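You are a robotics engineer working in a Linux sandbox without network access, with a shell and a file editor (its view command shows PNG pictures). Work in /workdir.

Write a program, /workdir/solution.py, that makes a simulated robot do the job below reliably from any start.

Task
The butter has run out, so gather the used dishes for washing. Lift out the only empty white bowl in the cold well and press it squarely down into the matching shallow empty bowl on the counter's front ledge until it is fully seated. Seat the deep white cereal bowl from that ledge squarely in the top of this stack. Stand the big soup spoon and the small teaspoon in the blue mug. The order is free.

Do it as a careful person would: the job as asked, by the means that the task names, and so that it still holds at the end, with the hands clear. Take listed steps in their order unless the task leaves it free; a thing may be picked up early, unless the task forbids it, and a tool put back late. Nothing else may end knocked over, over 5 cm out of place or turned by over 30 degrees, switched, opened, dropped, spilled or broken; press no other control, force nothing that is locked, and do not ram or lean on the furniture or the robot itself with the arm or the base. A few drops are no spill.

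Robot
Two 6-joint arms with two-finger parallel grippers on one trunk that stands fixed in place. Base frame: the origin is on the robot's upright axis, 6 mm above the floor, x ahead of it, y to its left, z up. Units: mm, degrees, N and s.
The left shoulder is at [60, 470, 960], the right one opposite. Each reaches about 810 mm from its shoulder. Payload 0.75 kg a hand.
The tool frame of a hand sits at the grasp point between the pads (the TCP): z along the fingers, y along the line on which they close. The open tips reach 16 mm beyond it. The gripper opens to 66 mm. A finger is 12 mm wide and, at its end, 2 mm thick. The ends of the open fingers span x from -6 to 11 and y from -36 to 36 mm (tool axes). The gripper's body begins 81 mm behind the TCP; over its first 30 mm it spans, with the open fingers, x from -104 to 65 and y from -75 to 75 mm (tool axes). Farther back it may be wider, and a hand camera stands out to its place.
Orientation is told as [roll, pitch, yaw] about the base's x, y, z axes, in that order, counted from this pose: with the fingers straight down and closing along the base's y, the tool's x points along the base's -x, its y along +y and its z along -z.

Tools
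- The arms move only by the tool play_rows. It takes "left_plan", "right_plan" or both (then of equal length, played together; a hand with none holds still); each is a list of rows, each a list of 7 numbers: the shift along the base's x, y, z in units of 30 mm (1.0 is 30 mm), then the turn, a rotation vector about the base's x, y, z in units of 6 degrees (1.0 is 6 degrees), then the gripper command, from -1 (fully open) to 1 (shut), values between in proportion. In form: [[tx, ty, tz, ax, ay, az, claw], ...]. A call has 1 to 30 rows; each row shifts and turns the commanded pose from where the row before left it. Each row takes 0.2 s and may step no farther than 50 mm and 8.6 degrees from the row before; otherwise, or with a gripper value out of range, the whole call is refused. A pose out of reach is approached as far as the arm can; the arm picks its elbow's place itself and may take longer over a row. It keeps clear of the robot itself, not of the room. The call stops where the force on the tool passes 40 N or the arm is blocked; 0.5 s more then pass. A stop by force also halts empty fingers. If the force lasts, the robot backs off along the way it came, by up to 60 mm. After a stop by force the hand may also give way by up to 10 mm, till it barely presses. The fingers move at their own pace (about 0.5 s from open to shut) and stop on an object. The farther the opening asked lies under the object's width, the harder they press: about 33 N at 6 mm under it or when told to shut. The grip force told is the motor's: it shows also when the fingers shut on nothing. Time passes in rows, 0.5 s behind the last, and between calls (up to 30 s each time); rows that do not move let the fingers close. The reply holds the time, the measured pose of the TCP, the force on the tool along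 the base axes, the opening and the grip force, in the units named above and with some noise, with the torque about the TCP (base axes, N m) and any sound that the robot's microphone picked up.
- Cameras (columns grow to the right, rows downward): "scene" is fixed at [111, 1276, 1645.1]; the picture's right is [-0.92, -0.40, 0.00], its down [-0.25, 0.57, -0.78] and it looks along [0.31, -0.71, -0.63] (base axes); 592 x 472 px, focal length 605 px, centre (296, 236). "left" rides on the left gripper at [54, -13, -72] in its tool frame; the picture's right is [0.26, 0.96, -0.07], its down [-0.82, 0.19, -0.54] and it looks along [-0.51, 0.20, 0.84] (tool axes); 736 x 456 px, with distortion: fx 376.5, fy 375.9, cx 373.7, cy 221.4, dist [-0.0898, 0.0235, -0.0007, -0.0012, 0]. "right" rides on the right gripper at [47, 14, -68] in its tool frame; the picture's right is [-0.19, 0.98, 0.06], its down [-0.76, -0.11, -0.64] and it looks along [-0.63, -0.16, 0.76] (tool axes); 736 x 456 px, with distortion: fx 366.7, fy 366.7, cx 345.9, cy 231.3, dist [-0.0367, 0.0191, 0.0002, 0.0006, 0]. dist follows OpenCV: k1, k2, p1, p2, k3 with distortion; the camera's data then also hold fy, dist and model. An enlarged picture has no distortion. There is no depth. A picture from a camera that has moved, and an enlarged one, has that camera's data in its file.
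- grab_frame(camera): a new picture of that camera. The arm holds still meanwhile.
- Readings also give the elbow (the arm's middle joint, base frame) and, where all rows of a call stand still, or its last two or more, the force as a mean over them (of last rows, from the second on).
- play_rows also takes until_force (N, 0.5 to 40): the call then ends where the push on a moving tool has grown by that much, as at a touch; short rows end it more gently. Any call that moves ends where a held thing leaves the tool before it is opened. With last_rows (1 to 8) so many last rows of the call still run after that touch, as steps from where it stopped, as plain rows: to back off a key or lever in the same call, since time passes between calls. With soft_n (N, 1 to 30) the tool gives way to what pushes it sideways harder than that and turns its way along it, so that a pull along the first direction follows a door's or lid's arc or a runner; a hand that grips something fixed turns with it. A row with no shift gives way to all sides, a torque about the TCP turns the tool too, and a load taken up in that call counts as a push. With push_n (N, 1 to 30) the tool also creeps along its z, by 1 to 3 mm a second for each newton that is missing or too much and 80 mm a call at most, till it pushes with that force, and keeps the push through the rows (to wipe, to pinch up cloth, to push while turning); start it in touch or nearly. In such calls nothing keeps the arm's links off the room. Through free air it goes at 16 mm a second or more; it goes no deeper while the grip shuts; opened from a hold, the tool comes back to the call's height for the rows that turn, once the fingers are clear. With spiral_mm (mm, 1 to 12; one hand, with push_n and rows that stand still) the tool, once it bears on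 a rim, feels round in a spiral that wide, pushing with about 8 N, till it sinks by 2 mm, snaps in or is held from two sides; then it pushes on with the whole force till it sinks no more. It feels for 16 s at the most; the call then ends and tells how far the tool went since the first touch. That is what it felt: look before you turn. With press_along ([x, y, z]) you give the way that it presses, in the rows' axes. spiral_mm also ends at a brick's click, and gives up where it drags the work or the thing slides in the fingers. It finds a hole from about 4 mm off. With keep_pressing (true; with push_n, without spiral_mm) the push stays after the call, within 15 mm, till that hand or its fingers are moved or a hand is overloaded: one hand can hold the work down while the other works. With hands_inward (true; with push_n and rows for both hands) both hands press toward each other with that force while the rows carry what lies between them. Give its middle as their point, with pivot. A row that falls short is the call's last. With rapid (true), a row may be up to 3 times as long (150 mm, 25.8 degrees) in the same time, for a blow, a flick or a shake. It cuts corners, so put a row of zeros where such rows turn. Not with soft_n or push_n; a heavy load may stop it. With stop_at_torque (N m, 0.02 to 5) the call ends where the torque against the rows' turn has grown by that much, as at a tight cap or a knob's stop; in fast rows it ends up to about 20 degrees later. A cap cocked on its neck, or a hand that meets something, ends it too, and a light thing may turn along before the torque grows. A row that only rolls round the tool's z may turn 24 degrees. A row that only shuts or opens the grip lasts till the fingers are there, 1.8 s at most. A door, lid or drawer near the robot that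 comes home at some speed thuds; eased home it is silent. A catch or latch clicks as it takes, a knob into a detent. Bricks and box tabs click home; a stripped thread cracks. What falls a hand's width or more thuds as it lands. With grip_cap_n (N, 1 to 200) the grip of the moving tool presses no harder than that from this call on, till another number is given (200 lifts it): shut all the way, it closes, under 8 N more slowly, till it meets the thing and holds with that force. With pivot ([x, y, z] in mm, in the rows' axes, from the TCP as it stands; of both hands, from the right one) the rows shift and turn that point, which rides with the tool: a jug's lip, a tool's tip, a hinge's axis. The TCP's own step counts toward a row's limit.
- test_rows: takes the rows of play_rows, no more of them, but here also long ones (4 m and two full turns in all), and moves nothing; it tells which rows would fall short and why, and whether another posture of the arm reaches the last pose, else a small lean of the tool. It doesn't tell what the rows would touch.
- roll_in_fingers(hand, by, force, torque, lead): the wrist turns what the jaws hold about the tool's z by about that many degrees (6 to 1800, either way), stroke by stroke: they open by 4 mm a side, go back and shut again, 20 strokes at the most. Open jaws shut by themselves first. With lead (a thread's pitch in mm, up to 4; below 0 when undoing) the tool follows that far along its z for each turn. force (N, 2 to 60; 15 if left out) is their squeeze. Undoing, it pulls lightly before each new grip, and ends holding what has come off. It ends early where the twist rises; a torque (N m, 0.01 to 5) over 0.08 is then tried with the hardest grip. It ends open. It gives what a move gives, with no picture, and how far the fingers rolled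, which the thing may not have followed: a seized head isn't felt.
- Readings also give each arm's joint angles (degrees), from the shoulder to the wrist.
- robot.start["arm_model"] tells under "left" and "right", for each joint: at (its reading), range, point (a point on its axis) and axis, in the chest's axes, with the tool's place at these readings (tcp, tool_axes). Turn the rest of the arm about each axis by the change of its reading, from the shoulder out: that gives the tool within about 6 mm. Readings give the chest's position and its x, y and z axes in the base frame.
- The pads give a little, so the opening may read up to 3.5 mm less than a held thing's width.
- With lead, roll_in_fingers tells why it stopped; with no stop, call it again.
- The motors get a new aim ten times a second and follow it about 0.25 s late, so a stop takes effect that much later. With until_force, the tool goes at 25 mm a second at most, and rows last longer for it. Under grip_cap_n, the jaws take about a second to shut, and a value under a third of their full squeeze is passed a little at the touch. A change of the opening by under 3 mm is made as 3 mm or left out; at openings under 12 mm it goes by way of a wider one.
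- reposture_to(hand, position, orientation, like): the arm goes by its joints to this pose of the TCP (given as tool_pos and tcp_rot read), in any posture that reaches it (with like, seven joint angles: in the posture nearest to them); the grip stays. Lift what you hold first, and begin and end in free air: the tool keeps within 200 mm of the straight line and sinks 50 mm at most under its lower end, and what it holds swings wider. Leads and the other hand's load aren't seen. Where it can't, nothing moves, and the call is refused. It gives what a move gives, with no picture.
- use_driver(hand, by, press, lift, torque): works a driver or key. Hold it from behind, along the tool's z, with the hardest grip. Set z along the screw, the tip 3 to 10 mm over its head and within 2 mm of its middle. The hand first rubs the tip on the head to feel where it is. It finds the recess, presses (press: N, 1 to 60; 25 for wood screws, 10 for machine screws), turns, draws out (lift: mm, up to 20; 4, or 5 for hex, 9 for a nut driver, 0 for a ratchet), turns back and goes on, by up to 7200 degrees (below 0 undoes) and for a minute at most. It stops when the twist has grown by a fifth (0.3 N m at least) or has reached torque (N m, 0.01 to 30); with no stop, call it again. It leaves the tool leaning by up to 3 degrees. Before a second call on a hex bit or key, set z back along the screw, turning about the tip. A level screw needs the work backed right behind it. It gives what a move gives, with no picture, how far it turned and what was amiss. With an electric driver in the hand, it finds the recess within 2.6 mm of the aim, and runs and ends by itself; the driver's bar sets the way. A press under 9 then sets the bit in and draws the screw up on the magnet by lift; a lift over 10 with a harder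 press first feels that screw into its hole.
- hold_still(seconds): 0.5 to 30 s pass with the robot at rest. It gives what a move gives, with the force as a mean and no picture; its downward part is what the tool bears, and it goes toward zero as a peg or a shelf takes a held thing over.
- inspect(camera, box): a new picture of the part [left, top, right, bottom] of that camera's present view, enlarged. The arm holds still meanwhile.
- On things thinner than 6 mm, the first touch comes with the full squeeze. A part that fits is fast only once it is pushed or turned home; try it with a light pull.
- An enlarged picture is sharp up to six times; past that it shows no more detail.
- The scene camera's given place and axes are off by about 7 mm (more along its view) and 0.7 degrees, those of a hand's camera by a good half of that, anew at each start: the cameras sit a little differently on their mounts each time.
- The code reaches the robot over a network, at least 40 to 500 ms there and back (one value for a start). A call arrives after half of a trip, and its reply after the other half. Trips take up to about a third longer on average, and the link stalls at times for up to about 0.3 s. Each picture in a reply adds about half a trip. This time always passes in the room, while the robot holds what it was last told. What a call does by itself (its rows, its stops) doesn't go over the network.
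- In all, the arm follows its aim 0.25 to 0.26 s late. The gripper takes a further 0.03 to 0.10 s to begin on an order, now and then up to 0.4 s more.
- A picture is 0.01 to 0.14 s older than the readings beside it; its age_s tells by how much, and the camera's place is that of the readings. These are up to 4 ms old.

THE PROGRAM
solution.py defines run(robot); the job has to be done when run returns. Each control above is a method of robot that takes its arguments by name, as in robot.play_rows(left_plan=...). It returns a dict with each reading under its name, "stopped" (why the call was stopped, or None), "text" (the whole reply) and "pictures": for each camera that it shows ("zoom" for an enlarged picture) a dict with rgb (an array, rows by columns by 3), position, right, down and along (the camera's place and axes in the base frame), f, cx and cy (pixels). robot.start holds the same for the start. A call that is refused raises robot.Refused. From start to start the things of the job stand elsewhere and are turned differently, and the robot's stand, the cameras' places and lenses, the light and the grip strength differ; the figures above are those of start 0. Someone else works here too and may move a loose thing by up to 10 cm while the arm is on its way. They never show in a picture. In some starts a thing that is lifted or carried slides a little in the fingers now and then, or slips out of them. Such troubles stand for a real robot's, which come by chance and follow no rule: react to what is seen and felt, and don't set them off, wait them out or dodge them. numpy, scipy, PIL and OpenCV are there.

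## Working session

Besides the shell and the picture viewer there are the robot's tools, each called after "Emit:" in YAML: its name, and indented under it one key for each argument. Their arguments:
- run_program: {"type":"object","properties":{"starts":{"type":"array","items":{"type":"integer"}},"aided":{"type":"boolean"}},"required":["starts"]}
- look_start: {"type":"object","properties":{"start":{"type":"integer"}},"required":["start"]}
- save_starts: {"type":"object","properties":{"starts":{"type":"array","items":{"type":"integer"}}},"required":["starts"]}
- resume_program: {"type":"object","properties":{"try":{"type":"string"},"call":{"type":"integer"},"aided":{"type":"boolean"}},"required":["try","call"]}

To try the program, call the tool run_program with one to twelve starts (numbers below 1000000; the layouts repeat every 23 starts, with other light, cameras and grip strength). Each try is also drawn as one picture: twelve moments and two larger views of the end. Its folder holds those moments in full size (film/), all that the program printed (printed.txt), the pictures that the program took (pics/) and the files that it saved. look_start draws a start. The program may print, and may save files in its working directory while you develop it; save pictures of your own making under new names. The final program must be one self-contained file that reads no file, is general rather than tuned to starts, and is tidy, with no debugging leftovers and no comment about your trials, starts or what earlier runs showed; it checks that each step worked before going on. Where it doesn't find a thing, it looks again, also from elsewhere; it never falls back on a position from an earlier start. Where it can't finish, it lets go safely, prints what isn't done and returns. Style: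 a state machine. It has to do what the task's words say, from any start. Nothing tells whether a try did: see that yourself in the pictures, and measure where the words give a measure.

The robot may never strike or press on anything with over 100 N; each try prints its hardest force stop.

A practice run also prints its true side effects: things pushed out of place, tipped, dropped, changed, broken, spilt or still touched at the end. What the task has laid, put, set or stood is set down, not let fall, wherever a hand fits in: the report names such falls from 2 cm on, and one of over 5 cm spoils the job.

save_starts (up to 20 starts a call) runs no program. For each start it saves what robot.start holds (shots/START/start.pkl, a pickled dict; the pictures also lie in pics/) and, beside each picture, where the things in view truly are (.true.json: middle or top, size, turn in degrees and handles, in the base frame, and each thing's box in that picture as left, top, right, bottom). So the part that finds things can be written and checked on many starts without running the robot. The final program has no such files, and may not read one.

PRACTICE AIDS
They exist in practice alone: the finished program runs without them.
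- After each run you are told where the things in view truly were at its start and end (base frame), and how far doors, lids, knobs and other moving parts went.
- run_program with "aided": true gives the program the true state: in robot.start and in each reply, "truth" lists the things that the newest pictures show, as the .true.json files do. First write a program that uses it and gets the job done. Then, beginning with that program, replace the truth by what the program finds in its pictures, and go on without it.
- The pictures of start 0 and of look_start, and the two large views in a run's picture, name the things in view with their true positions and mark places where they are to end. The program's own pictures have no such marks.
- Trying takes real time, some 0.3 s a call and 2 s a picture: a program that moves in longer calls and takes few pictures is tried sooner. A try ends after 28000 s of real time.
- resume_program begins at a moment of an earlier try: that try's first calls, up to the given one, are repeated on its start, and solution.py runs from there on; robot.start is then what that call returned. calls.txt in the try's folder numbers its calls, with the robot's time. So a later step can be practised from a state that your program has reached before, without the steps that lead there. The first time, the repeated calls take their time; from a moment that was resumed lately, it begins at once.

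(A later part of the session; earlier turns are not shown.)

Emit:
run_program:
  starts: [96,90,94,91,97,98,99,111,85,78]
  aided: true

```text
start 96: the program ran to its end; ended at 373 s after 233 calls; force stops 4, the hardest at 40 N; side effects: spare bowl was pushed out of place; picture: runs/035_start96/film.png
truly, at the start (base frame, mm): butter bowl middle [715.0, 315.0, 800.0], turned -91.0 degrees; spare bowl top [500.0, 294.0, 915.0], turned -97.0 degrees; cereal bowl middle [518.0, 474.0, 943.0], turned 100.0 degrees; butter bowl top [715.0, 315.0, 781.0], turned -91.0 degrees; soup spoon middle [368.0, 107.0, 919.0], turned 78.0 degrees; mug top [523.0, 62.0, 916.0], turned 82.0 degrees; teaspoon middle [543.0, -170.0, 917.0], turned 108.0 degrees; spare bowl middle [500.0, 294.0, 934.0], turned -97.0 degrees; mug middle [525.0, 80.0, 957.0], turned 82.0 degrees; fridge switch middle [318.0, 93.0, 802.0], turned to 10.0 degrees (shut -10.0, open 10.0); glass cupboard drawer middle [486.0, -531.0, 789.0], slid to 0.0 (shut 0.0, open 475.0); cold well thermostat middle [343.0, 527.0, 800.0], turned to -25.0 degrees (shut -75.0, open 75.0)
truly, at the end (base frame, mm): butter bowl middle [475.0, 211.0, 947.0], turned -18.0 degrees; cereal bowl middle [509.0, 465.0, 943.0], turned 90.0 degrees; soup spoon middle [535.0, 39.0, 989.0], turned 122.0 degrees; mug top [524.0, 60.0, 916.0], turned 75.0 degrees; teaspoon middle [525.0, 43.0, 978.0], turned 58.0 degrees; spare bowl middle [480.0, 217.0, 934.0], turned -84.0 degrees; glass cupboard drawer middle [486.0, -531.0, 789.0], slid to 0.0 (shut 0.0, open 475.0)
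truly, parts that move: fridge switch turns from -10 (shut) to 10 (open) degrees: 10 at the start, 10 to 10 on the way, 10 at the end; glass cupboard drawer slides from 0 (shut) to 475 (open) mm: 0 at the start, 0 to 0 on the way, 0 at the end; cold well thermostat turns from -75 (shut) to 75 (open) degrees: -25 at the start, -25 to -25 on the way, -25 at the end; cooling switch turns from -10 (shut) to 10 (open) degrees: 10 at the start, 10 to 10 on the way, 10 at the end; kitchen scale tare button slides from 0 (shut) to 2 (open) mm: -0 at the start, -0 to -0 on the way, -0 at the end; fridge thermostat turns from -75 (shut) to 75 (open) degrees: -25 at the start, -25 to -25 on the way, -25 at the end
Setback: the butter bowl is not seen
Setback: the butter bowl is not seen
Setback: the butter bowl is not seen
Setback: the butter bowl is not seen
Setback: the butter bowl is not seen
Setback: the butter bowl is not seen
Not done: cereal bowl

start 90: the program ran to its end; ended at 363 s after 206 calls; force stops 1, the hardest at 40 N; side effects: none; picture: runs/035_start90/film.png
truly, at the start (base frame, mm): butter bowl middle [619.0, 634.0, 787.0], turned -83.0 degrees; spare bowl top [440.0, 592.0, 902.0], turned -178.0 degrees; cereal bowl middle [363.0, 778.0, 930.0], turned -104.0 degrees; butter bowl top [619.0, 634.0, 768.0], turned -83.0 degrees; soup spoon middle [354.0, 454.0, 906.0], turned -170.0 degrees; teaspoon middle [527.0, 214.0, 903.0], turned 86.0 degrees; mug middle [443.0, 373.0, 944.0], turned -65.0 degrees; spare bowl middle [440.0, 592.0, 921.0], turned -178.0 degrees; foil lid middle [580.0, 442.0, 824.0], its own corners [[552.0, 435.0, 826.0], [593.0, 415.0, 833.0], [608.0, 450.0, 822.0], [569.0, 467.0, 816.0]],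 100% lying open; foil lid middle [595.0, 486.0, 828.0], its own corners [[571.0, 483.0, 813.0], [588.0, 468.0, 852.0], [619.0, 490.0, 843.0], [601.0, 504.0, 806.0]], 64% lying open; cream cheese portion middle [599.0, 480.0, 824.0], turned -37.0 degrees; foil lid middle [591.0, 516.0, 822.0], its own corners [[568.0, 533.0, 815.0], [579.0, 489.0, 812.0], [613.0, 499.0, 828.0], [601.0, 541.0, 831.0]], 100% lying open; foil lid middle [609.0, 448.0, 825.0], its own corners [[600.0, 432.0, 847.0], [620.0, 473.0, 841.0], [619.0, 464.0, 802.0], [600.0, 426.0, 810.0]], 21% lying open; cream cheese portion middle [594.0, 517.0, 814.0], turned -74.0 degrees; cream cheese portion middle [617.0, 445.0, 825.0], turned 64.0 degrees; foil lid middle [599.0, 478.0, 808.0], its own corners [[572.0, 469.0, 807.0], [611.0, 454.0, 825.0], [627.0, 486.0, 808.0], [588.0, 500.0, 793.0]], 100% lying open
truly, at the end (base frame, mm): butter bowl middle [436.0, 594.0, 930.0], turned -16.0 degrees; spare bowl top [436.0, 594.0, 902.0], turned -176.0 degrees; cereal bowl middle [436.0, 594.0, 945.0], turned -19.0 degrees; butter bowl top [436.0, 594.0, 911.0], turned -16.0 degrees; soup spoon middle [456.0, 376.0, 976.0], turned 142.0 degrees; teaspoon middle [446.0, 367.0, 969.0], turned 120.0 degrees; mug middle [443.0, 373.0, 944.0], turned -65.0 degrees; spare bowl middle [436.0, 594.0, 921.0], turned -176.0 degrees; tumbler middle [613.0, -610.0, 941.0], turned -84.0 degrees; foil lid middle [580.0, 442.0, 824.0], its own corners [[552.0, 435.0, 826.0], [593.0, 415.0, 833.0], [608.0, 450.0, 822.0], [569.0, 467.0, 816.0]], 100% lying open; foil lid middle [595.0, 486.0, 828.0], its own corners [[571.0, 483.0, 813.0], [588.0, 468.0, 852.0], [620.0, 490.0, 843.0], [602.0, 504.0, 806.0]],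 64% lying open; mug middle [685.0, -441.0, 944.0], turned -104.0 degrees; foil lid middle [591.0, 516.0, 822.0], its own corners [[568.0, 533.0, 815.0], [579.0, 489.0, 812.0], [613.0, 499.0, 828.0], [602.0, 541.0, 831.0]], 100% lying open
truly, parts that move: kitchen scale tare button slides from 0 (shut) to 2 (open) mm: -0 at the start, -0 to -0 on the way, -0 at the end
All done.

start 94: the program ran to its end; ended at 375 s after 224 calls; force stops 5, the hardest at 40 N; side effects: none; picture: runs/035_start94/film.png
truly, at the start (base frame, mm): butter bowl middle [655.0, -315.0, 790.0], turned -93.0 degrees; spare bowl top [472.0, -336.0, 905.0], turned -93.0 degrees; cereal bowl middle [481.0, -138.0, 933.0], turned -172.0 degrees; butter bowl top [655.0, -315.0, 771.0], turned -93.0 degrees; soup spoon middle [311.0, -552.0, 909.0], turned -60.0 degrees; teaspoon middle [307.0, -750.0, 907.0], turned -141.0 degrees; side plate middle [490.0, 377.0, 940.0], turned -101.0 degrees; side plate middle [490.0, 378.0, 934.0], turned -106.0 degrees; side plate middle [490.0, 378.0, 928.0], turned -95.0 degrees; side plate middle [490.0, 378.0, 922.0], turned -94.0 degrees; side plate middle [491.0, 378.0, 916.0], turned -100.0 degrees; side plate middle [490.0, 378.0, 909.0], turned -114.0 degrees; spare bowl middle [472.0, -336.0, 924.0], turned -93.0 degrees; mug middle [467.0, -611.0, 947.0], turned 93.0 degrees; foil lid middle [590.0, -500.0, 827.0], its own corners [[561.0, -501.0, 829.0], [596.0, -529.0, 836.0], [619.0, -499.0, 825.0], [584.0, -473.0, 819.0]], 100% lying open; foil lid middle [615.0, -460.0, 831.0], its own corners [[590.0, -459.0, 816.0], [604.0, -477.0, 855.0], [639.0, -462.0, 846.0], [624.0, -445.0, 809.0]], 64%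 lying open
truly, at the end (base frame, mm): butter bowl middle [472.0, -336.0, 933.0], turned -33.0 degrees; spare bowl top [472.0, -336.0, 905.0], turned -93.0 degrees; cereal bowl middle [473.0, -337.0, 948.0], turned 143.0 degrees; butter bowl top [472.0, -336.0, 914.0], turned -33.0 degrees; soup spoon middle [457.0, -663.0, 988.0], turned 86.0 degrees; teaspoon middle [493.0, -621.0, 973.0], turned -159.0 degrees; side plate middle [490.0, 377.0, 940.0], turned -101.0 degrees; side plate middle [490.0, 378.0, 934.0], turned -106.0 degrees; side plate middle [490.0, 378.0, 928.0], turned -95.0 degrees; mug middle [467.0, -611.0, 947.0], turned 93.0 degrees; side plate middle [490.0, 378.0, 922.0], turned -94.0 degrees; side plate middle [491.0, 378.0, 916.0], turned -100.0 degrees; spare bowl middle [472.0, -336.0, 924.0], turned -93.0 degrees; side plate middle [490.0, 378.0, 909.0], turned -114.0 degrees; fridge switch middle [257.0, -522.0, 792.0], turned to 10.0 degrees (shut -10.0, open 10.0); fridge thermostat middle [240.0, -605.0, 790.0], turned to -25.0 degrees (shut -75.0, open 75.0)
truly, parts that move: kitchen scale tare button slides from 0 (shut) to 2 (open) mm: -0 at the start, -0 to -0 on the way, -0 at the end; fridge thermostat turns from -75 (shut) to 75 (open) degrees: -25 at the start, -25 to -25 on the way, -25 at the end; fridge switch turns from -10 (shut) to 10 (open) degrees: 10 at the start, 10 to 10 on the way, 10 at the end
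Setback: the right hand has lost its hold
Setback: the teaspoon is not seen where it was
All done.

start 91: the program ran to its end; ended at 490 s after 280 calls; force stops 2, the hardest at 40 N; side effects: none; picture: runs/035_start91/film.png
truly, at the start (base frame, mm): butter bowl middle [695.0, 240.0, 787.0], turned -90.0 degrees; spare bowl top [518.0, 205.0, 902.0], turned -78.0 degrees; cereal bowl middle [526.0, 396.0, 930.0], turned -175.0 degrees; butter bowl top [695.0, 240.0, 768.0], turned -90.0 degrees; soup spoon middle [361.0, 84.0, 905.0], turned -92.0 degrees; mug top [481.0, -113.0, 903.0], turned -78.0 degrees; teaspoon middle [357.0, -138.0, 903.0], turned -82.0 degrees; spare bowl middle [518.0, 205.0, 921.0], turned -78.0 degrees; mug middle [484.0, -130.0, 943.0], turned -78.0 degrees; fridge thermostat middle [297.0, -80.0, 786.0], turned to -25.0 degrees (shut -75.0, open 75.0); fridge switch middle [309.0, 5.0, 789.0], turned to 10.0 degrees (shut -10.0, open 10.0); cold well thermostat middle [324.0, 439.0, 786.0], turned to -25.0 degrees (shut -75.0, open 75.0); cooling switch middle [336.0, 524.0, 789.0], turned to 10.0 degrees (shut -10.0, open 10.0); canopy light switch middle [340.0, 599.0, 789.0], turned to 10.0 degrees (shut -10.0, open 10.0)
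truly, at the end (base frame, mm): butter bowl middle [513.0, 206.0, 929.0], turned -35.0 degrees; spare bowl top [513.0, 206.0, 902.0], turned -75.0 degrees; cereal bowl middle [513.0, 206.0, 945.0], turned 161.0 degrees; butter bowl top [513.0, 206.0, 911.0], turned -35.0 degrees; soup spoon middle [486.0, -89.0, 976.0], turned -96.0 degrees; mug top [481.0, -113.0, 903.0], turned -78.0 degrees; teaspoon middle [461.0, -100.0, 969.0], turned -18.0 degrees; kitchen scale tare button middle [608.0, -481.0, 915.0], slid to -0.0 (shut 0.0, open 2.0); spare bowl middle [513.0, 206.0, 921.0], turned -75.0 degrees
truly, parts that move: fridge thermostat turns from -75 (shut) to 75 (open) degrees: -25 at the start, -25 to -25 on the way, -25 at the end; fridge switch turns from -10 (shut) to 10 (open) degrees: 10 at the start, 10 to 10 on the way, 10 at the end; cold well thermostat turns from -75 (shut) to 75 (open) degrees: -25 at the start, -25 to -25 on the way, -25 at the end; cooling switch turns from -10 (shut) to 10 (open) degrees: 10 at the start, 10 to 10 on the way, 10 at the end; canopy light switch turns from -10 (shut) to 10 (open) degrees: 10 at the start, 10 to 10 on the way, 10 at the end; kitchen scale tare button slides from 0 (shut) to 2 (open) mm: -0 at the start, -0 to -0 on the way, -0 at the end; glass cupboard drawer slides from 0 (shut) to 475 (open) mm: 0 at the start, 0 to 0 on the way, 0 at the end
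Setback: the soup spoon is not seen where it was
All done.

start 97: the program ran to its end; ended at 329 s after 206 calls; force stops 7, the hardest at 40 N; side effects: none; picture: runs/035_start97/film.png
truly, at the start (base frame, mm): butter bowl middle [709.0, 300.0, 784.0], turned -91.0 degrees; spare bowl top [496.0, 231.0, 899.0], turned -85.0 degrees; cereal bowl middle [478.0, 411.0, 927.0], turned 97.0 degrees; butter bowl top [709.0, 300.0, 765.0], turned -91.0 degrees; soup spoon middle [447.0, -198.0, 902.0], turned -95.0 degrees; mug top [567.0, 3.0, 900.0], turned 57.0 degrees; teaspoon middle [409.0, -19.0, 900.0], turned 128.0 degrees; spare bowl middle [496.0, 231.0, 918.0], turned -85.0 degrees; fridge thermostat middle [344.0, -68.0, 783.0], turned to -25.0 degrees (shut -75.0, open 75.0); fridge switch middle [344.0, 18.0, 785.0], turned to 10.0 degrees (shut -10.0, open 10.0); mug middle [577.0, 18.0, 940.0], turned 57.0 degrees; cold well thermostat middle [300.0, 451.0, 783.0], turned to -25.0 degrees (shut -75.0, open 75.0); cooling switch middle [300.0, 536.0, 785.0], turned to 10.0 degrees (shut -10.0, open 10.0); canopy light switch middle [294.0, 611.0, 785.0], turned to 10.0 degrees (shut -10.0, open 10.0)
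truly, at the end (base frame, mm): butter bowl middle [494.0, 235.0, 928.0], turned -49.0 degrees; spare bowl top [494.0, 235.0, 899.0], turned -84.0 degrees; cereal bowl middle [494.0, 235.0, 943.0], turned 65.0 degrees; butter bowl top [494.0, 235.0, 909.0], turned -49.0 degrees; soup spoon middle [581.0, 22.0, 972.0], turned -121.0 degrees; mug top [567.0, 3.0, 900.0], turned 57.0 degrees; teaspoon middle [575.0, 27.0, 966.0], turned -110.0 degrees; spare bowl middle [494.0, 235.0, 918.0], turned -84.0 degrees; kitchen scale tare button middle [659.0, -438.0, 912.0], slid to -0.0 (shut 0.0, open 2.0)
truly, parts that move: fridge thermostat turns from -75 (shut) to 75 (open) degrees: -25 at the start, -25 to -25 on the way, -25 at the end; fridge switch turns from -10 (shut) to 10 (open) degrees: 10 at the start, 10 to 10 on the way, 10 at the end; cold well thermostat turns from -75 (shut) to 75 (open) degrees: -25 at the start, -25 to -25 on the way, -25 at the end; cooling switch turns from -10 (shut) to 10 (open) degrees: 10 at the start, 10 to 10 on the way, 10 at the end; canopy light switch turns from -10 (shut) to 10 (open) degrees: 10 at the start, 10 to 10 on the way, 10 at the end; kitchen scale tare button slides from 0 (shut) to 2 (open) mm: -0 at the start, -0 to -0 on the way, -0 at the end
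All done.

start 98: the program ran to its end; ended at 286 s after 192 calls; force stops 0; side effects: none; picture: runs/035_start98/film.png
truly, at the start (base frame, mm): butter bowl middle [630.0, -377.0, 781.0], turned -93.0 degrees; spare bowl top [450.0, -391.0, 896.0], turned 177.0 degrees; cereal bowl middle [454.0, -211.0, 924.0], turned 170.0 degrees; butter bowl top [630.0, -377.0, 762.0], turned -93.0 degrees; soup spoon middle [299.0, -456.0, 899.0], turned 79.0 degrees; mug top [412.0, -619.0, 897.0], turned -40.0 degrees; teaspoon middle [378.0, -809.0, 897.0], turned 0.0 degrees; side plate middle [397.0, 255.0, 931.0], turned -127.0 degrees; side plate middle [397.0, 255.0, 925.0], turned -132.0 degrees; side plate middle [397.0, 255.0, 919.0], turned -120.0 degrees; side plate middle [397.0, 255.0, 912.0], turned -120.0 degrees; spare bowl middle [450.0, -391.0, 915.0], turned 177.0 degrees; side plate middle [397.0, 255.0, 906.0], turned -126.0 degrees; side plate middle [397.0, 255.0, 900.0], turned -140.0 degrees; mug middle [426.0, -630.0, 938.0], turned -40.0 degrees; cold well thermostat middle [265.0, -165.0, 780.0], turned to -25.0 degrees (shut -75.0, open 75.0)
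truly, at the end (base frame, mm): butter bowl middle [443.0, -386.0, 925.0], turned -24.0 degrees; spare bowl top [443.0, -386.0, 896.0], turned 178.0 degrees; cereal bowl middle [443.0, -385.0, 940.0], turned 167.0 degrees; butter bowl top [443.0, -386.0, 906.0], turned -24.0 degrees; soup spoon middle [416.0, -643.0, 970.0], turned 109.0 degrees; teaspoon middle [436.0, -619.0, 962.0], turned -152.0 degrees; mug middle [426.0, -630.0, 938.0], turned -40.0 degrees; spare bowl middle [443.0, -386.0, 915.0], turned 178.0 degrees; side plate middle [397.0, 255.0, 931.0], turned -127.0 degrees; side plate middle [397.0, 255.0, 925.0], turned -132.0 degrees; side plate middle [397.0, 255.0, 919.0], turned -120.0 degrees; side plate middle [397.0, 255.0, 912.0], turned -120.0 degrees; side plate middle [397.0, 255.0, 906.0], turned -126.0 degrees; side plate middle [397.0, 255.0, 900.0], turned -140.0 degrees; foil lid middle [572.0, -569.0, 815.0], its own corners [[544.0, -573.0, 821.0], [580.0, -599.0, 818.0], [600.0, -566.0, 809.0], [563.0, -542.0, 813.0]], 100% lying open; foil lid middle [592.0, -526.0, 821.0], its own corners [[567.0, -525.0, 806.0], [581.0, -543.0, 845.0], [616.0, -528.0, 837.0], [602.0, -511.0, 799.0]], 64% lying open
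truly, parts that move: cold well thermostat turns from -75 (shut) to 75 (open) degrees: -25 at the start, -25 to -25 on the way, -25 at the end; kitchen scale tare button slides from 0 (shut) to 2 (open) mm: -0 at the start, -0 to -0 on the way, -0 at the end; fridge thermostat turns from -75 (shut) to 75 (open) degrees: -25 at the start, -25 to -25 on the way, -25 at the end
Setback: the teaspoon is not seen where it was
All done.

start 99: the program ran to its end; ended at 371 s after 216 calls; force stops 5, the hardest at 40 N; side effects: none; picture: runs/035_start99/film.png
truly, at the start (base frame, mm): butter bowl middle [617.0, -295.0, 798.0], turned -94.0 degrees; spare bowl top [460.0, -340.0, 913.0], turned -15.0 degrees; cereal bowl middle [455.0, -135.0, 941.0], turned -128.0 degrees; butter bowl top [617.0, -295.0, 779.0], turned -94.0 degrees; soup spoon middle [256.0, -448.0, 917.0], turned 93.0 degrees; mug top [413.0, -517.0, 914.0], turned -74.0 degrees; teaspoon middle [352.0, -819.0, 914.0], turned 141.0 degrees; side plate middle [443.0, 364.0, 948.0], turned -156.0 degrees; side plate middle [444.0, 364.0, 942.0], turned -161.0 degrees; side plate middle [443.0, 364.0, 936.0], turned -150.0 degrees; side plate middle [444.0, 364.0, 930.0], turned -149.0 degrees; mug middle [418.0, -534.0, 955.0], turned -74.0 degrees; spare bowl middle [460.0, -340.0, 932.0], turned -15.0 degrees; side plate middle [444.0, 364.0, 924.0], turned -155.0 degrees; side plate middle [443.0, 364.0, 917.0], turned -169.0 degrees; fridge switch middle [229.0, -527.0, 800.0], turned to 10.0 degrees (shut -10.0, open 10.0)
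truly, at the end (base frame, mm): butter bowl middle [462.0, -344.0, 941.0], turned -39.0 degrees; cereal bowl middle [463.0, -343.0, 956.0], turned 41.0 degrees; soup spoon middle [412.0, -547.0, 992.0], turned 96.0 degrees; mug top [413.0, -517.0, 914.0], turned -74.0 degrees; teaspoon middle [440.0, -518.0, 982.0], turned -174.0 degrees; mug middle [418.0, -534.0, 955.0], turned -74.0 degrees; side plate middle [443.0, 364.0, 948.0], turned -156.0 degrees; side plate middle [444.0, 364.0, 942.0], turned -161.0 degrees; side plate middle [443.0, 364.0, 936.0], turned -150.0 degrees; side plate middle [444.0, 364.0, 930.0], turned -149.0 degrees; side plate middle [444.0, 364.0, 924.0], turned -155.0 degrees; side plate middle [443.0, 364.0, 917.0], turned -169.0 degrees; spare bowl middle [462.0, -344.0, 932.0], turned -19.0 degrees; fridge thermostat middle [216.0, -611.0, 797.0], turned to -25.0 degrees (shut -75.0, open 75.0); foil lid middle [561.0, -489.0, 835.0], its own corners [[532.0, -491.0, 837.0], [568.0, -518.0, 844.0], [589.0, -486.0, 833.0], [554.0, -462.0, 827.0]], 100% lying open; foil lid middle [583.0, -448.0, 839.0], its own corners [[559.0, -447.0, 824.0], [573.0, -465.0, 863.0], [608.0, -448.0, 854.0], [592.0, -432.0, 816.0]], 65% lying open
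truly, parts that move: fridge switch turns from -10 (shut) to 10 (open) degrees: 10 at the start, 10 to 10 on the way, 10 at the end; plate cupboard drawer slides from 0 (shut) to 475 (open) mm: 0 at the start, 0 to 0 on the way, 0 at the end; kitchen scale tare button slides from 0 (shut) to 2 (open) mm: -0 at the start, -0 to -0 on the way, -0 at the end; fridge thermostat turns from -75 (shut) to 75 (open) degrees: -25 at the start, -25 to -25 on the way, -25 at the end
Setback: the right hand has lost its hold
All done.

start 111: the program ran to its end; ended at 292 s after 180 calls; force stops 4, the hardest at 40 N; side effects: none; picture: runs/035_start111/film.png
truly, at the start (base frame, mm): butter bowl middle [690.0, 643.0, 797.0], turned -87.0 degrees; spare bowl top [518.0, 607.0, 912.0], turned -78.0 degrees; cereal bowl middle [508.0, 803.0, 940.0], turned -88.0 degrees; butter bowl top [690.0, 643.0, 778.0], turned -87.0 degrees; soup spoon middle [341.0, 442.0, 916.0], turned -92.0 degrees; teaspoon middle [452.0, 169.0, 913.0], turned -78.0 degrees; mug middle [503.0, 425.0, 954.0], turned 172.0 degrees; tumbler middle [506.0, -586.0, 949.0], turned -93.0 degrees; fridge switch middle [311.0, 415.0, 799.0], turned to 10.0 degrees (shut -10.0, open 10.0); spare bowl middle [518.0, 607.0, 931.0], turned -78.0 degrees; tumbler middle [501.0, -696.0, 949.0], turned -93.0 degrees; mug middle [604.0, -431.0, 954.0], turned -113.0 degrees; foil lid middle [642.0, 458.0, 834.0], its own corners [[613.0, 455.0, 836.0], [650.0, 429.0, 843.0], [671.0, 460.0, 832.0], [635.0, 484.0, 826.0]], 100% lying open
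truly, at the end (base frame, mm): butter bowl middle [516.0, 608.0, 940.0], turned -16.0 degrees; spare bowl top [516.0, 608.0, 912.0], turned -76.0 degrees; cereal bowl middle [516.0, 607.0, 955.0], turned -114.0 degrees; butter bowl top [516.0, 608.0, 921.0], turned -16.0 degrees; soup spoon middle [544.0, 421.0, 985.0], turned 176.0 degrees; teaspoon middle [545.0, 430.0, 980.0], turned -149.0 degrees; mug middle [503.0, 425.0, 954.0], turned 172.0 degrees; tumbler middle [506.0, -586.0, 949.0], turned -93.0 degrees; spare bowl middle [516.0, 608.0, 931.0], turned -76.0 degrees; tumbler middle [501.0, -696.0, 949.0], turned -93.0 degrees; mug middle [604.0, -431.0, 954.0], turned -113.0 degrees
truly, parts that move: fridge switch turns from -10 (shut) to 10 (open) degrees: 10 at the start, 10 to 10 on the way, 10 at the end; kitchen scale tare button slides from 0 (shut) to 2 (open) mm: -0 at the start, -0 to -0 on the way, -0 at the end; orange juice paddle turns from 0 (shut) to 22 (open) degrees: -0 at the start, -0 to -0 on the way, -0 at the end; fridge thermostat turns from -75 (shut) to 75 (open) degrees: -25 at the start, -25 to -25 on the way, -25 at the end
Setback: the teaspoon is not seen where it was
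All done.

start 85: the program ran to its end; ended at 386 s after 190 calls; force stops 3, the hardest at 40 N; side effects: none; picture: runs/035_start85/film.png
truly, at the start (base frame, mm): butter bowl middle [641.0, 556.0, 784.0], turned -84.0 degrees; spare bowl top [438.0, 483.0, 899.0], turned -86.0 degrees; cereal bowl middle [425.0, 677.0, 927.0], turned 51.0 degrees; butter bowl top [641.0, 556.0, 765.0], turned -84.0 degrees; soup spoon middle [344.0, 301.0, 902.0], turned -78.0 degrees; teaspoon middle [510.0, 37.0, 900.0], turned 26.0 degrees; spare bowl middle [438.0, 483.0, 918.0], turned -86.0 degrees; mug middle [536.0, 236.0, 940.0], turned 74.0 degrees; fridge switch middle [293.0, 258.0, 786.0], turned to 10.0 degrees (shut -10.0, open 10.0); fridge thermostat middle [295.0, 173.0, 783.0], turned to -25.0 degrees (shut -75.0, open 75.0)
truly, at the end (base frame, mm): butter bowl middle [434.0, 488.0, 927.0], turned -42.0 degrees; spare bowl top [434.0, 488.0, 899.0], turned -82.0 degrees; cereal bowl middle [434.0, 488.0, 942.0], turned -46.0 degrees; butter bowl top [434.0, 488.0, 908.0], turned -42.0 degrees; soup spoon middle [551.0, 249.0, 983.0], turned -133.0 degrees; teaspoon middle [543.0, 196.0, 966.0], turned 107.0 degrees; spare bowl middle [434.0, 488.0, 918.0], turned -82.0 degrees; mug middle [536.0, 236.0, 940.0], turned 74.0 degrees
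truly, parts that move: fridge switch turns from -10 (shut) to 10 (open) degrees: 10 at the start, 10 to 10 on the way, 10 at the end; fridge thermostat turns from -75 (shut) to 75 (open) degrees: -25 at the start, -25 to -25 on the way, -25 at the end; cold well thermostat turns from -75 (shut) to 75 (open) degrees: -25 at the start, -25 to -25 on the way, -25 at the end; cooling switch turns from -10 (shut) to 10 (open) degrees: 10 at the start, 10 to 10 on the way, 10 at the end; kitchen scale tare button slides from 0 (shut) to 2 (open) mm: -0 at the start, -0 to -0 on the way, -0 at the end; glass cupboard drawer slides from 0 (shut) to 475 (open) mm: 0 at the start, 0 to 0 on the way, 0 at the end
All done.

start 78: the program ran to its end; ended at 356 s after 233 calls; force stops 10, the hardest at 40 N; side effects: none; picture: runs/035_start78/film.png
truly, at the start (base frame, mm): butter bowl middle [748.0, 486.0, 794.0], turned -95.0 degrees; spare bowl top [562.0, 470.0, 909.0], turned -86.0 degrees; cereal bowl middle [612.0, 646.0, 937.0], turned 80.0 degrees; butter bowl top [748.0, 486.0, 775.0], turned -95.0 degrees; soup spoon middle [406.0, 224.0, 912.0], turned -99.0 degrees; teaspoon middle [538.0, 80.0, 910.0], turned 165.0 degrees; mug middle [537.0, 307.0, 950.0], turned -26.0 degrees; spare bowl middle [562.0, 470.0, 928.0], turned -86.0 degrees; mug middle [578.0, -581.0, 950.0], turned -117.0 degrees; fridge switch middle [341.0, 282.0, 795.0], turned to 10.0 degrees (shut -10.0, open 10.0); tumbler middle [470.0, -730.0, 945.0], turned -97.0 degrees; kitchen scale tare button middle [572.0, -280.0, 922.0], slid to -0.0 (shut 0.0, open 2.0); cold well thermostat middle [384.0, 715.0, 793.0], turned to -25.0 degrees (shut -75.0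, open 75.0); fridge thermostat middle [323.0, 198.0, 793.0], turned to -25.0 degrees (shut -75.0, open 75.0)
truly, at the end (base frame, mm): butter bowl middle [560.0, 473.0, 936.0], turned -63.0 degrees; cereal bowl middle [561.0, 473.0, 952.0], turned 17.0 degrees; soup spoon middle [544.0, 318.0, 990.0], turned -172.0 degrees; mug top [521.0, 314.0, 910.0], turned -26.0 degrees; teaspoon middle [545.0, 316.0, 975.0], turned -171.0 degrees; spare bowl middle [560.0, 473.0, 928.0], turned -83.0 degrees; mug middle [537.0, 307.0, 950.0], turned -26.0 degrees; mug middle [578.0, -581.0, 950.0], turned -117.0 degrees; tumbler middle [470.0, -730.0, 945.0], turned -97.0 degrees; kitchen scale tare button middle [572.0, -280.0, 922.0], slid to -0.0 (shut 0.0, open 2.0)
truly, parts that move: fridge switch turns from -10 (shut) to 10 (open) degrees: 10 at the start, 10 to 10 on the way, 10 at the end; kitchen scale tare button slides from 0 (shut) to 2 (open) mm: -0 at the start, -0 to -0 on the way, -0 at the end; cold well thermostat turns from -75 (shut) to 75 (open) degrees: -25 at the start, -25 to -25 on the way, -25 at the end; fridge thermostat turns from -75 (shut) to 75 (open) degrees: -25 at the start, -25 to -25 on the way, -25 at the end
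Setback: the left hand has lost its hold
All done.
```

```bash
cd /workdir && ls && ls src && wc -l src/*.py && ls runs/035_start96 && cat dev/brief.sh && cat dev/lifts.sh
```

```text
__pycache__
build.sh
dev
pics
runs
shots
solution.py
solution_025.py
src
src_012
src_015
src_016
src_019
src_022
src_024
src_032
src_hop
start0
view
a_geometry.py
b_pictures.py
c_vessels.py
d_spoons.py
e_world.py
f_arm.py
g_room.py
h_plans.py
i_job.py
z_dev.py
   171 src/a_geometry.py
   145 src/b_pictures.py
   178 src/c_vessels.py
   147 src/d_spoons.py
   198 src/e_world.py
   273 src/f_arm.py
   443 src/g_room.py
   202 src/h_plans.py
   321 src/i_job.py
   128 src/z_dev.py
  2206 total
calls.txt
film
film.png
hang177.png
hang214.png
k001_look_round_s.pkl
k002_look_round_s.pkl
k003_look_round_s.pkl
k004_look_round_s.pkl
k005_look_round_s.pkl
k006_look_round_s.pkl
k008_look_round_l.pkl
k010_look_round_l.pkl
k012_look_round_l.pkl
k014_look_round_l.pkl
k017_look_round_l.pkl
k019_look_round_l.pkl
k021_find_bowl_l.pkl
k026_take_bowl_s.pkl
k043_carry_bowl_s.pkl
k053_square_bowl_s.pkl
k061_press_bowl_s.pkl
k063_find_bowl_l.pkl
k068_take_bowl_s.pkl
k078_carry_bowl_s.pkl
k080_carry_bowl_s.pkl
k084_carry_bowl_s.pkl
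k086_carry_bowl_s.pkl
k090_carry_bowl_s.pkl
k092_carry_bowl_s.pkl
k104_find_bowl_s.pkl
k105_find_bowl_s.pkl
k107_find_bowl_l.pkl
k112_take_bowl_s.pkl
k122_carry_bowl_s.pkl
k124_carry_bowl_s.pkl
k128_carry_bowl_s.pkl
k130_carry_bowl_s.pkl
k134_carry_bowl_s.pkl
k136_carry_bowl_s.pkl
k146_find_spoon_s.pkl
k147_find_spoon_s.pkl
k148_find_spoon_s.pkl
k150_find_spoon_r.pkl
k152_find_spoon_r.pkl
k154_find_spoon_r.pkl
k156_find_spoon_r.pkl
k158_find_spoon_r.pkl
k160_find_spoon_r.pkl
k162_find_spoon_r.pkl
k166_take_spoon_r.pkl
k175_view_spoon_s.pkl
k177_view_spoon_s.pkl
k181_carry_spoon_s.pkl
k185_stand_spoon_s.pkl
k196_check_spoon_s.pkl
k197_find_spoon_s.pkl
k199_find_spoon_l.pkl
k203_take_spoon_l.pkl
k212_view_spoon_s.pkl
k214_view_spoon_s.pkl
k218_carry_spoon_s.pkl
k222_stand_spoon_s.pkl
k233_check_spoon_s.pkl
log.txt
pics
printed.txt
risen196.png
risen233.png
solution.py
#!/bin/bash
for d in "$@"; do echo "== $d"; grep -e SETBACK -e "GRASP" -e held_bowl -e "top tilt" -e pressed -e eased -e " slid" -e FALLEN -e AGAIN -e "in mug" -e SLIP -e "TRUE mug" -e "TRUE spare" -e "still" -e SOUND -e "HELD pic .*bowl" -e "l 0  at.*gap [1-9]\.[0-9] " -e "r 0  at.*gap [1-9]\.[0-9] " /workdir/runs/$d/log.txt | sed -E 's/ +play.*gap/ gap/; s/ fingers.*turns/ turns/; s/array|np.float64|relay None//g; s/err \[[^]]*\] in tool//; s/ +/ /g' | sed -E "s/HELD pic [a-z]* bowl//; s/stack seen True//; s/TRUE spare bowl [^m]*/base /; s/ z \[.*//" | grep -v "still scene True" | cut -c1-110 | awk '/GRASP|SETBACK/{printf "\n"} {printf "%s;", $0} END{print ""}'; done
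#!/bin/bash
for d in "$@"; do echo == $d; sed -n '/STATE take_bowl/,/STATE nest/p' /workdir/runs/$d/log.txt | grep -e play -e STATE -e SETB -e held_bowl | awk '/STATE take/{p=0} / [lr] 0  at/{p=1} p' | sed -E 's/stopped in row/row/; s/\((left|right) hand\): FORCE at//; s/(err \[[^]]*\]) \[[^]]*\]/\1/; s/ +/ /g; s/play //; s/\.[0-9]* ?\]/]/g; s/\.[0-9]* / /g' | cut -c1-100; done
```

```bash
cd /workdir && cp solution_025.py solution.py && md5sum solution.py && bash dev/brief.sh 035_start96 | head -120
```

```text
d28078befa7dff7ab3d3763eed0717b4  solution.py
== 035_start96

 GRASP left 13 clear 12 [713. 385.1 825.3] turns [ 8.6 10. ] ; eased -2.0 [ 7.7 -1.1 5.8]; gap 7.4 ;  [ -0.4 -21.9 -28.8] tilt 0.2 17; held_bowl (([ 7.9, 8.5, 25.3]), (17.8)) ; top tilt [ 0.5 -0.7] true 1; pressed 18 at -0.4; top tilt [-0.1 -0.3] true 0;
 GRASP left 32 clear 37 [499.1 537.8 972.7] turns [0. 0.] ; eased -3.8 [4. 0.8 7.2]; gap 9.8 ; base moved [ -20. -108. 18.] yaw -86.0 tilt 43; TRUE mug [529.0, 77.0, 957.0] moved [ 4. -3. 0.] yaw 77.0 tilt 0;  [ -4.5 -5.6 -18.7] tilt 0.1 1; held_bowl (([ 2.2, -2.5, 14.2]), (1.4)) stack seen False; base moved [ 1. 30. -18.] yaw -84.0 tilt 0;  [ -2.2 -15.1 -10.4] tilt 1.6 7;
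SETBACK Setback('the butter bowl is not seen');  [ -1.8 -17. -12.4] tilt 0.1 10; held_bowl (([ 1.2, 4.6, 10.6]), (8.6)) stack seen False;  [-0.3 -8.4 -2.9] tilt 8.5 11;
SETBACK Setback('the butter bowl is not seen');  [ -1. -16.5 -9.5] tilt 0.6 9; held_bowl (([0.3, 5.6, 9.8]), (8.6)) stack seen False;  [ 0.5 -7.5 -1.5] tilt 8.6 10;
SETBACK Setback('the butter bowl is not seen'); FALLEN True [512.8 462.5 982. ] 0.3 {'name': 'cereal bowl', 'centre': [513.0, 465.0, 943.0], 'size': [150.0, ; ERR cere2 [ 0.2 -2.9 5.5] FALLEN centre [513.3 462.2 948.3] tilt 0 butt2 [ 25.3 78.8 -16.2] blue1 [-1.7 -0.3 ;
 GRASP left 32 clear 38 [548.1 522.5 973.4] turns [ 0.2 -0.1] ; eased -0.6 [26.9 5.8 5.3]; gap 9.4 ;  [-4. -7.8 -8.7] tilt 0.1 3; held_bowl (([ 2.8, -0.4, 6.1]), (3.6)) stack seen False;  [-2. -5.8 -2.4] tilt 3.8 3;
SETBACK Setback('the butter bowl is not seen');  [-1.4 -6.5 -2.9] tilt 0.6 2; held_bowl (([0.7, 0.8, 0.4]), (0.3)) stack seen False;  [ 0.2 -5.8 -1.4] tilt 1.1 2;
SETBACK Setback('the butter bowl is not seen');  [-0.8 -5.5 -2.2] tilt 0.1 1; held_bowl (([-0. , 0.7, -0.2]), (0.1)) stack seen False;  [ 0.2 -5.5 -2.1] tilt 0.5 0;
SETBACK Setback('the butter bowl is not seen');
 GRASP right 43 clear 84 [ 547.4 -197.4 935.5] turns [-0. -0.] ; gap 7.0 ; slid 0.64 side 0.98 along -6 pitch 0 ERR 13 1; in mug True teaspoon err [-11. 5.2 -1.2] yaw -10.0;
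 GRASP left 60 clear 58 [361.8 64.8 934.8] turns [-0. -0.] ; gap 8.6 ; slid 0.69 side 0.81 along 0 pitch 2 ERR 10 -1; in mug True soup spoon err [-23.3 -15.3 -11.9] yaw 46.0;
```

```bash
cd /workdir && grep -n "STATE" runs/035_start96/log.txt | head -40; sed -n '/STATE press_bowl/,/STATE carry_bowl/p' runs/035_start96/log.txt | cut -c1-260 | head -70
```

```text
1:STATE look_round  call 0 t 0 cpu 0
24:STATE find_bowl butter bowl call 19 t 30.1 cpu 4
29:STATE take_bowl butter bowl call 21 t 34.9 cpu 6
47:STATE carry_bowl butter bowl call 37 t 58.0 cpu 6
59:STATE nest_bowl butter bowl call 43 t 68.7 cpu 7
68:STATE square_bowl butter bowl call 51 t 80.2 cpu 7
73:STATE press_bowl butter bowl call 53 t 85.5 cpu 7
84:STATE find_bowl cereal bowl call 61 t 102.8 cpu 8
89:STATE take_bowl cereal bowl call 63 t 106.0 cpu 10
102:STATE carry_bowl cereal bowl call 74 t 120.0 cpu 10
118:STATE recover cereal bowl call 80 t 128.0 cpu 11
119:STATE carry_bowl cereal bowl call 80 t 128.0 cpu 11
130:STATE recover cereal bowl call 86 t 135.9 cpu 13
131:STATE carry_bowl cereal bowl call 86 t 135.9 cpu 13
142:STATE recover cereal bowl call 92 t 144.2 cpu 14
143:STATE put_back cereal bowl call 92 t 144.2 cpu 14
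152:STATE recover cereal bowl call 101 t 158.3 cpu 14
154:STATE find_bowl cereal bowl call 102 t 159.9 cpu 14
164:STATE take_bowl cereal bowl call 107 t 166.5 cpu 17
177:STATE carry_bowl cereal bowl call 118 t 181.2 cpu 17
188:STATE recover cereal bowl call 124 t 189.9 cpu 18
189:STATE carry_bowl cereal bowl call 124 t 189.9 cpu 18
200:STATE recover cereal bowl call 130 t 197.4 cpu 19
201:STATE carry_bowl cereal bowl call 130 t 197.4 cpu 19
212:STATE recover cereal bowl call 136 t 204.7 cpu 20
213:STATE put_back cereal bowl call 136 t 204.7 cpu 20
221:STATE recover cereal bowl call 143 t 216.1 cpu 20
223:STATE find_spoon teaspoon call 144 t 217.7 cpu 20
254:STATE take_spoon teaspoon call 162 t 265.5 cpu 36
266:STATE view_spoon teaspoon call 173 t 282.4 cpu 36
274:STATE carry_spoon teaspoon call 177 t 289.6 cpu 36
283:STATE stand_spoon teaspoon call 181 t 294.4 cpu 36
298:STATE check_spoon teaspoon call 193 t 308.4 cpu 37
303:STATE find_spoon soup spoon call 196 t 317.6 cpu 37
311:STATE take_spoon soup spoon call 199 t 323.3 cpu 39
323:STATE view_spoon soup spoon call 210 t 339.3 cpu 39
331:STATE carry_spoon soup spoon call 214 t 345.7 cpu 40
340:STATE stand_spoon soup spoon call 218 t 352.0 cpu 40
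356:STATE check_spoon soup spoon call 231 t 367.2 cpu 40
362:STATE finish soup spoon call 233 t 372.3 cpu 41
STATE press_bowl butter bowl call 53 t 85.5 cpu 7
     play 54 l 14  at [ 502.2  292.  1035.5] err [0.6 3.2 1. ] [ 0.3 -0.3  0.3] F [-22.1   9.7 -10. ] bend 49 gap 0.0 
     play 55 l 4  at [504.7 286.6 972.8] err [ 3.1 -2.2  1.8] [-0.3 -0.3 -0.3] F [ 4.1 -1.4  6.3] bend 60 gap 0.0 
     play 56 l 1  at [499.9 288.7 955.1] err [-1.7 -0.1 -2.9] [-0.   0.3 -0.2] F [ 7.3 -2.1  5.6] bend 63 gap 0.0 
     play 57 l 0 {'push_n': 18, 'press_along': [0, 0, -1]} at [501.1 288.9 945.6] err   F [ 6.9 -3.  24.9] bend 66 gap 0.0 
  pressed 18 at -0.4
     play 58 l 3  at [497.3 290.4 958.6] err [ -3.8   1.5 -17. ] [ 0.8  1.6 -0.1] F [-3.9  1.8 -8.4] bend 64 gap 0.0 
     play 59 l 7  at [ 502.7  288.4 1029.3] err [ 1.6 -0.6 -4.8] [0.2 0.4 0.2] F [-3.3  1.9 -9.1] bend 51 gap 0.0 
     play 60 l 14  at [ 300.3  470.6 1164.1] err [0.3 0.8 4. ] [-0.  -0.7 -0. ] F [11.3 -1.3  7.8] bend 79 gap 0.0 
    sight scene butter bowl 0.88 1.00 [ 3.  -5.7  3.8] [1.1 0.3]
  top tilt [-0.1 -0.3] true 0
STATE find_bowl cereal bowl call 61 t 102.8 cpu 8
     play 62 l 8  at [ 471.4  472.5 1164.2] err [-1.7 -1.4 -0.4] [0.1 0.3 0.1] F [-22.1  -0.5 -17.4] bend 37 gap 65.5 
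    sight left cereal bowl 0.93 1.00 [-0.  -1.   1.7] [1.4 0.1]
  ERR cere1 [-0.9 -3.5  5.1] butt2 [ 0.2 -5.7  1.9] blue1 [ 0.1 -3.1  5.1] counter 913.7
  GRASP left 32 clear 37 [499.1 537.8 972.7] fingers [ 0.1 -0.3 -0.9] q [ 15.7  18.4  84.5 -14.4  79.1   6.3] turns [0. 0.] relay None
STATE take_bowl cereal bowl call 63 t 106.0 cpu 10
     play 64 l 4  at [ 499.3  539.5 1124.2] err [0.2 1.7 1.5] [-0.  -0.4  0.1] F [5.6 0.3 8.9] bend 42 gap 39.4 
     play 65 l 3  at [ 500.9  540.6 1078.2] err [ 1.9  2.8 -4.4] [0.1 0.4 0.4] F [23.5  7.7  8.9] bend 53 gap 39.4 
     play 66 l 2  at [ 499.1  537.2 1048. ] err [ 0.  -0.6  0.3] [ 0.   0.1 -0. ] F [22.6  7.   7.4] bend 61 gap 39.4 
     play 67 l 2  at [ 498.1  536.3 1019.5] err [-1.  -1.5  1.8] [ 0.1 -0.1 -0.6] F [16.6  4.6  4.9] bend 66 gap 39.4 
  still scene True 0.91 0.88 [ 0.3 -0.8  0.3]
     play 69 l 2  at [501.3 537.1 995.8] err [ 2.2 -0.7  3.1] [-0.  -0.2 -0.2] F [3.3 0.6 6.9] bend 70 gap 39.4 
     play 70 l 1  at [499.6 538.1 979.3] err [0.6 0.3 0.6] [ 0.  -0.2  0.1] F [3.1 0.  8. ] bend 72 gap 39.4 
     play 71 l 1  at [498.1 538.  971.9] err [-0.9  0.2 -0.8] [ 0.1 -0.2  0.2] F [4.  0.8 7.2] bend 74 gap 39.4 
  eased -3.8 [4.  0.8 7.2]
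     play 72 l 0  at [497.9 538.6 970. ] err   F [-3.  -1.1  3.8] bend 74 gap 9.8 
     play 73 l 3  at [495.4 538.1 985.6] err [-2.5 -0.5 -9.4] [-0.3  1.5 -0.2] F [ -0.3   0.4 -12.9] bend 71 gap 9.8 
     play 74 l 3  at [ 499.7  538.9 1020.9] err [1.7 0.3 0.8] [-0.1  0.1  0.2] F [ 0.1  1.1 -8.8] bend 66 gap 19.9 
STATE carry_bowl cereal bowl call 74 t 120.0 cpu 10
```

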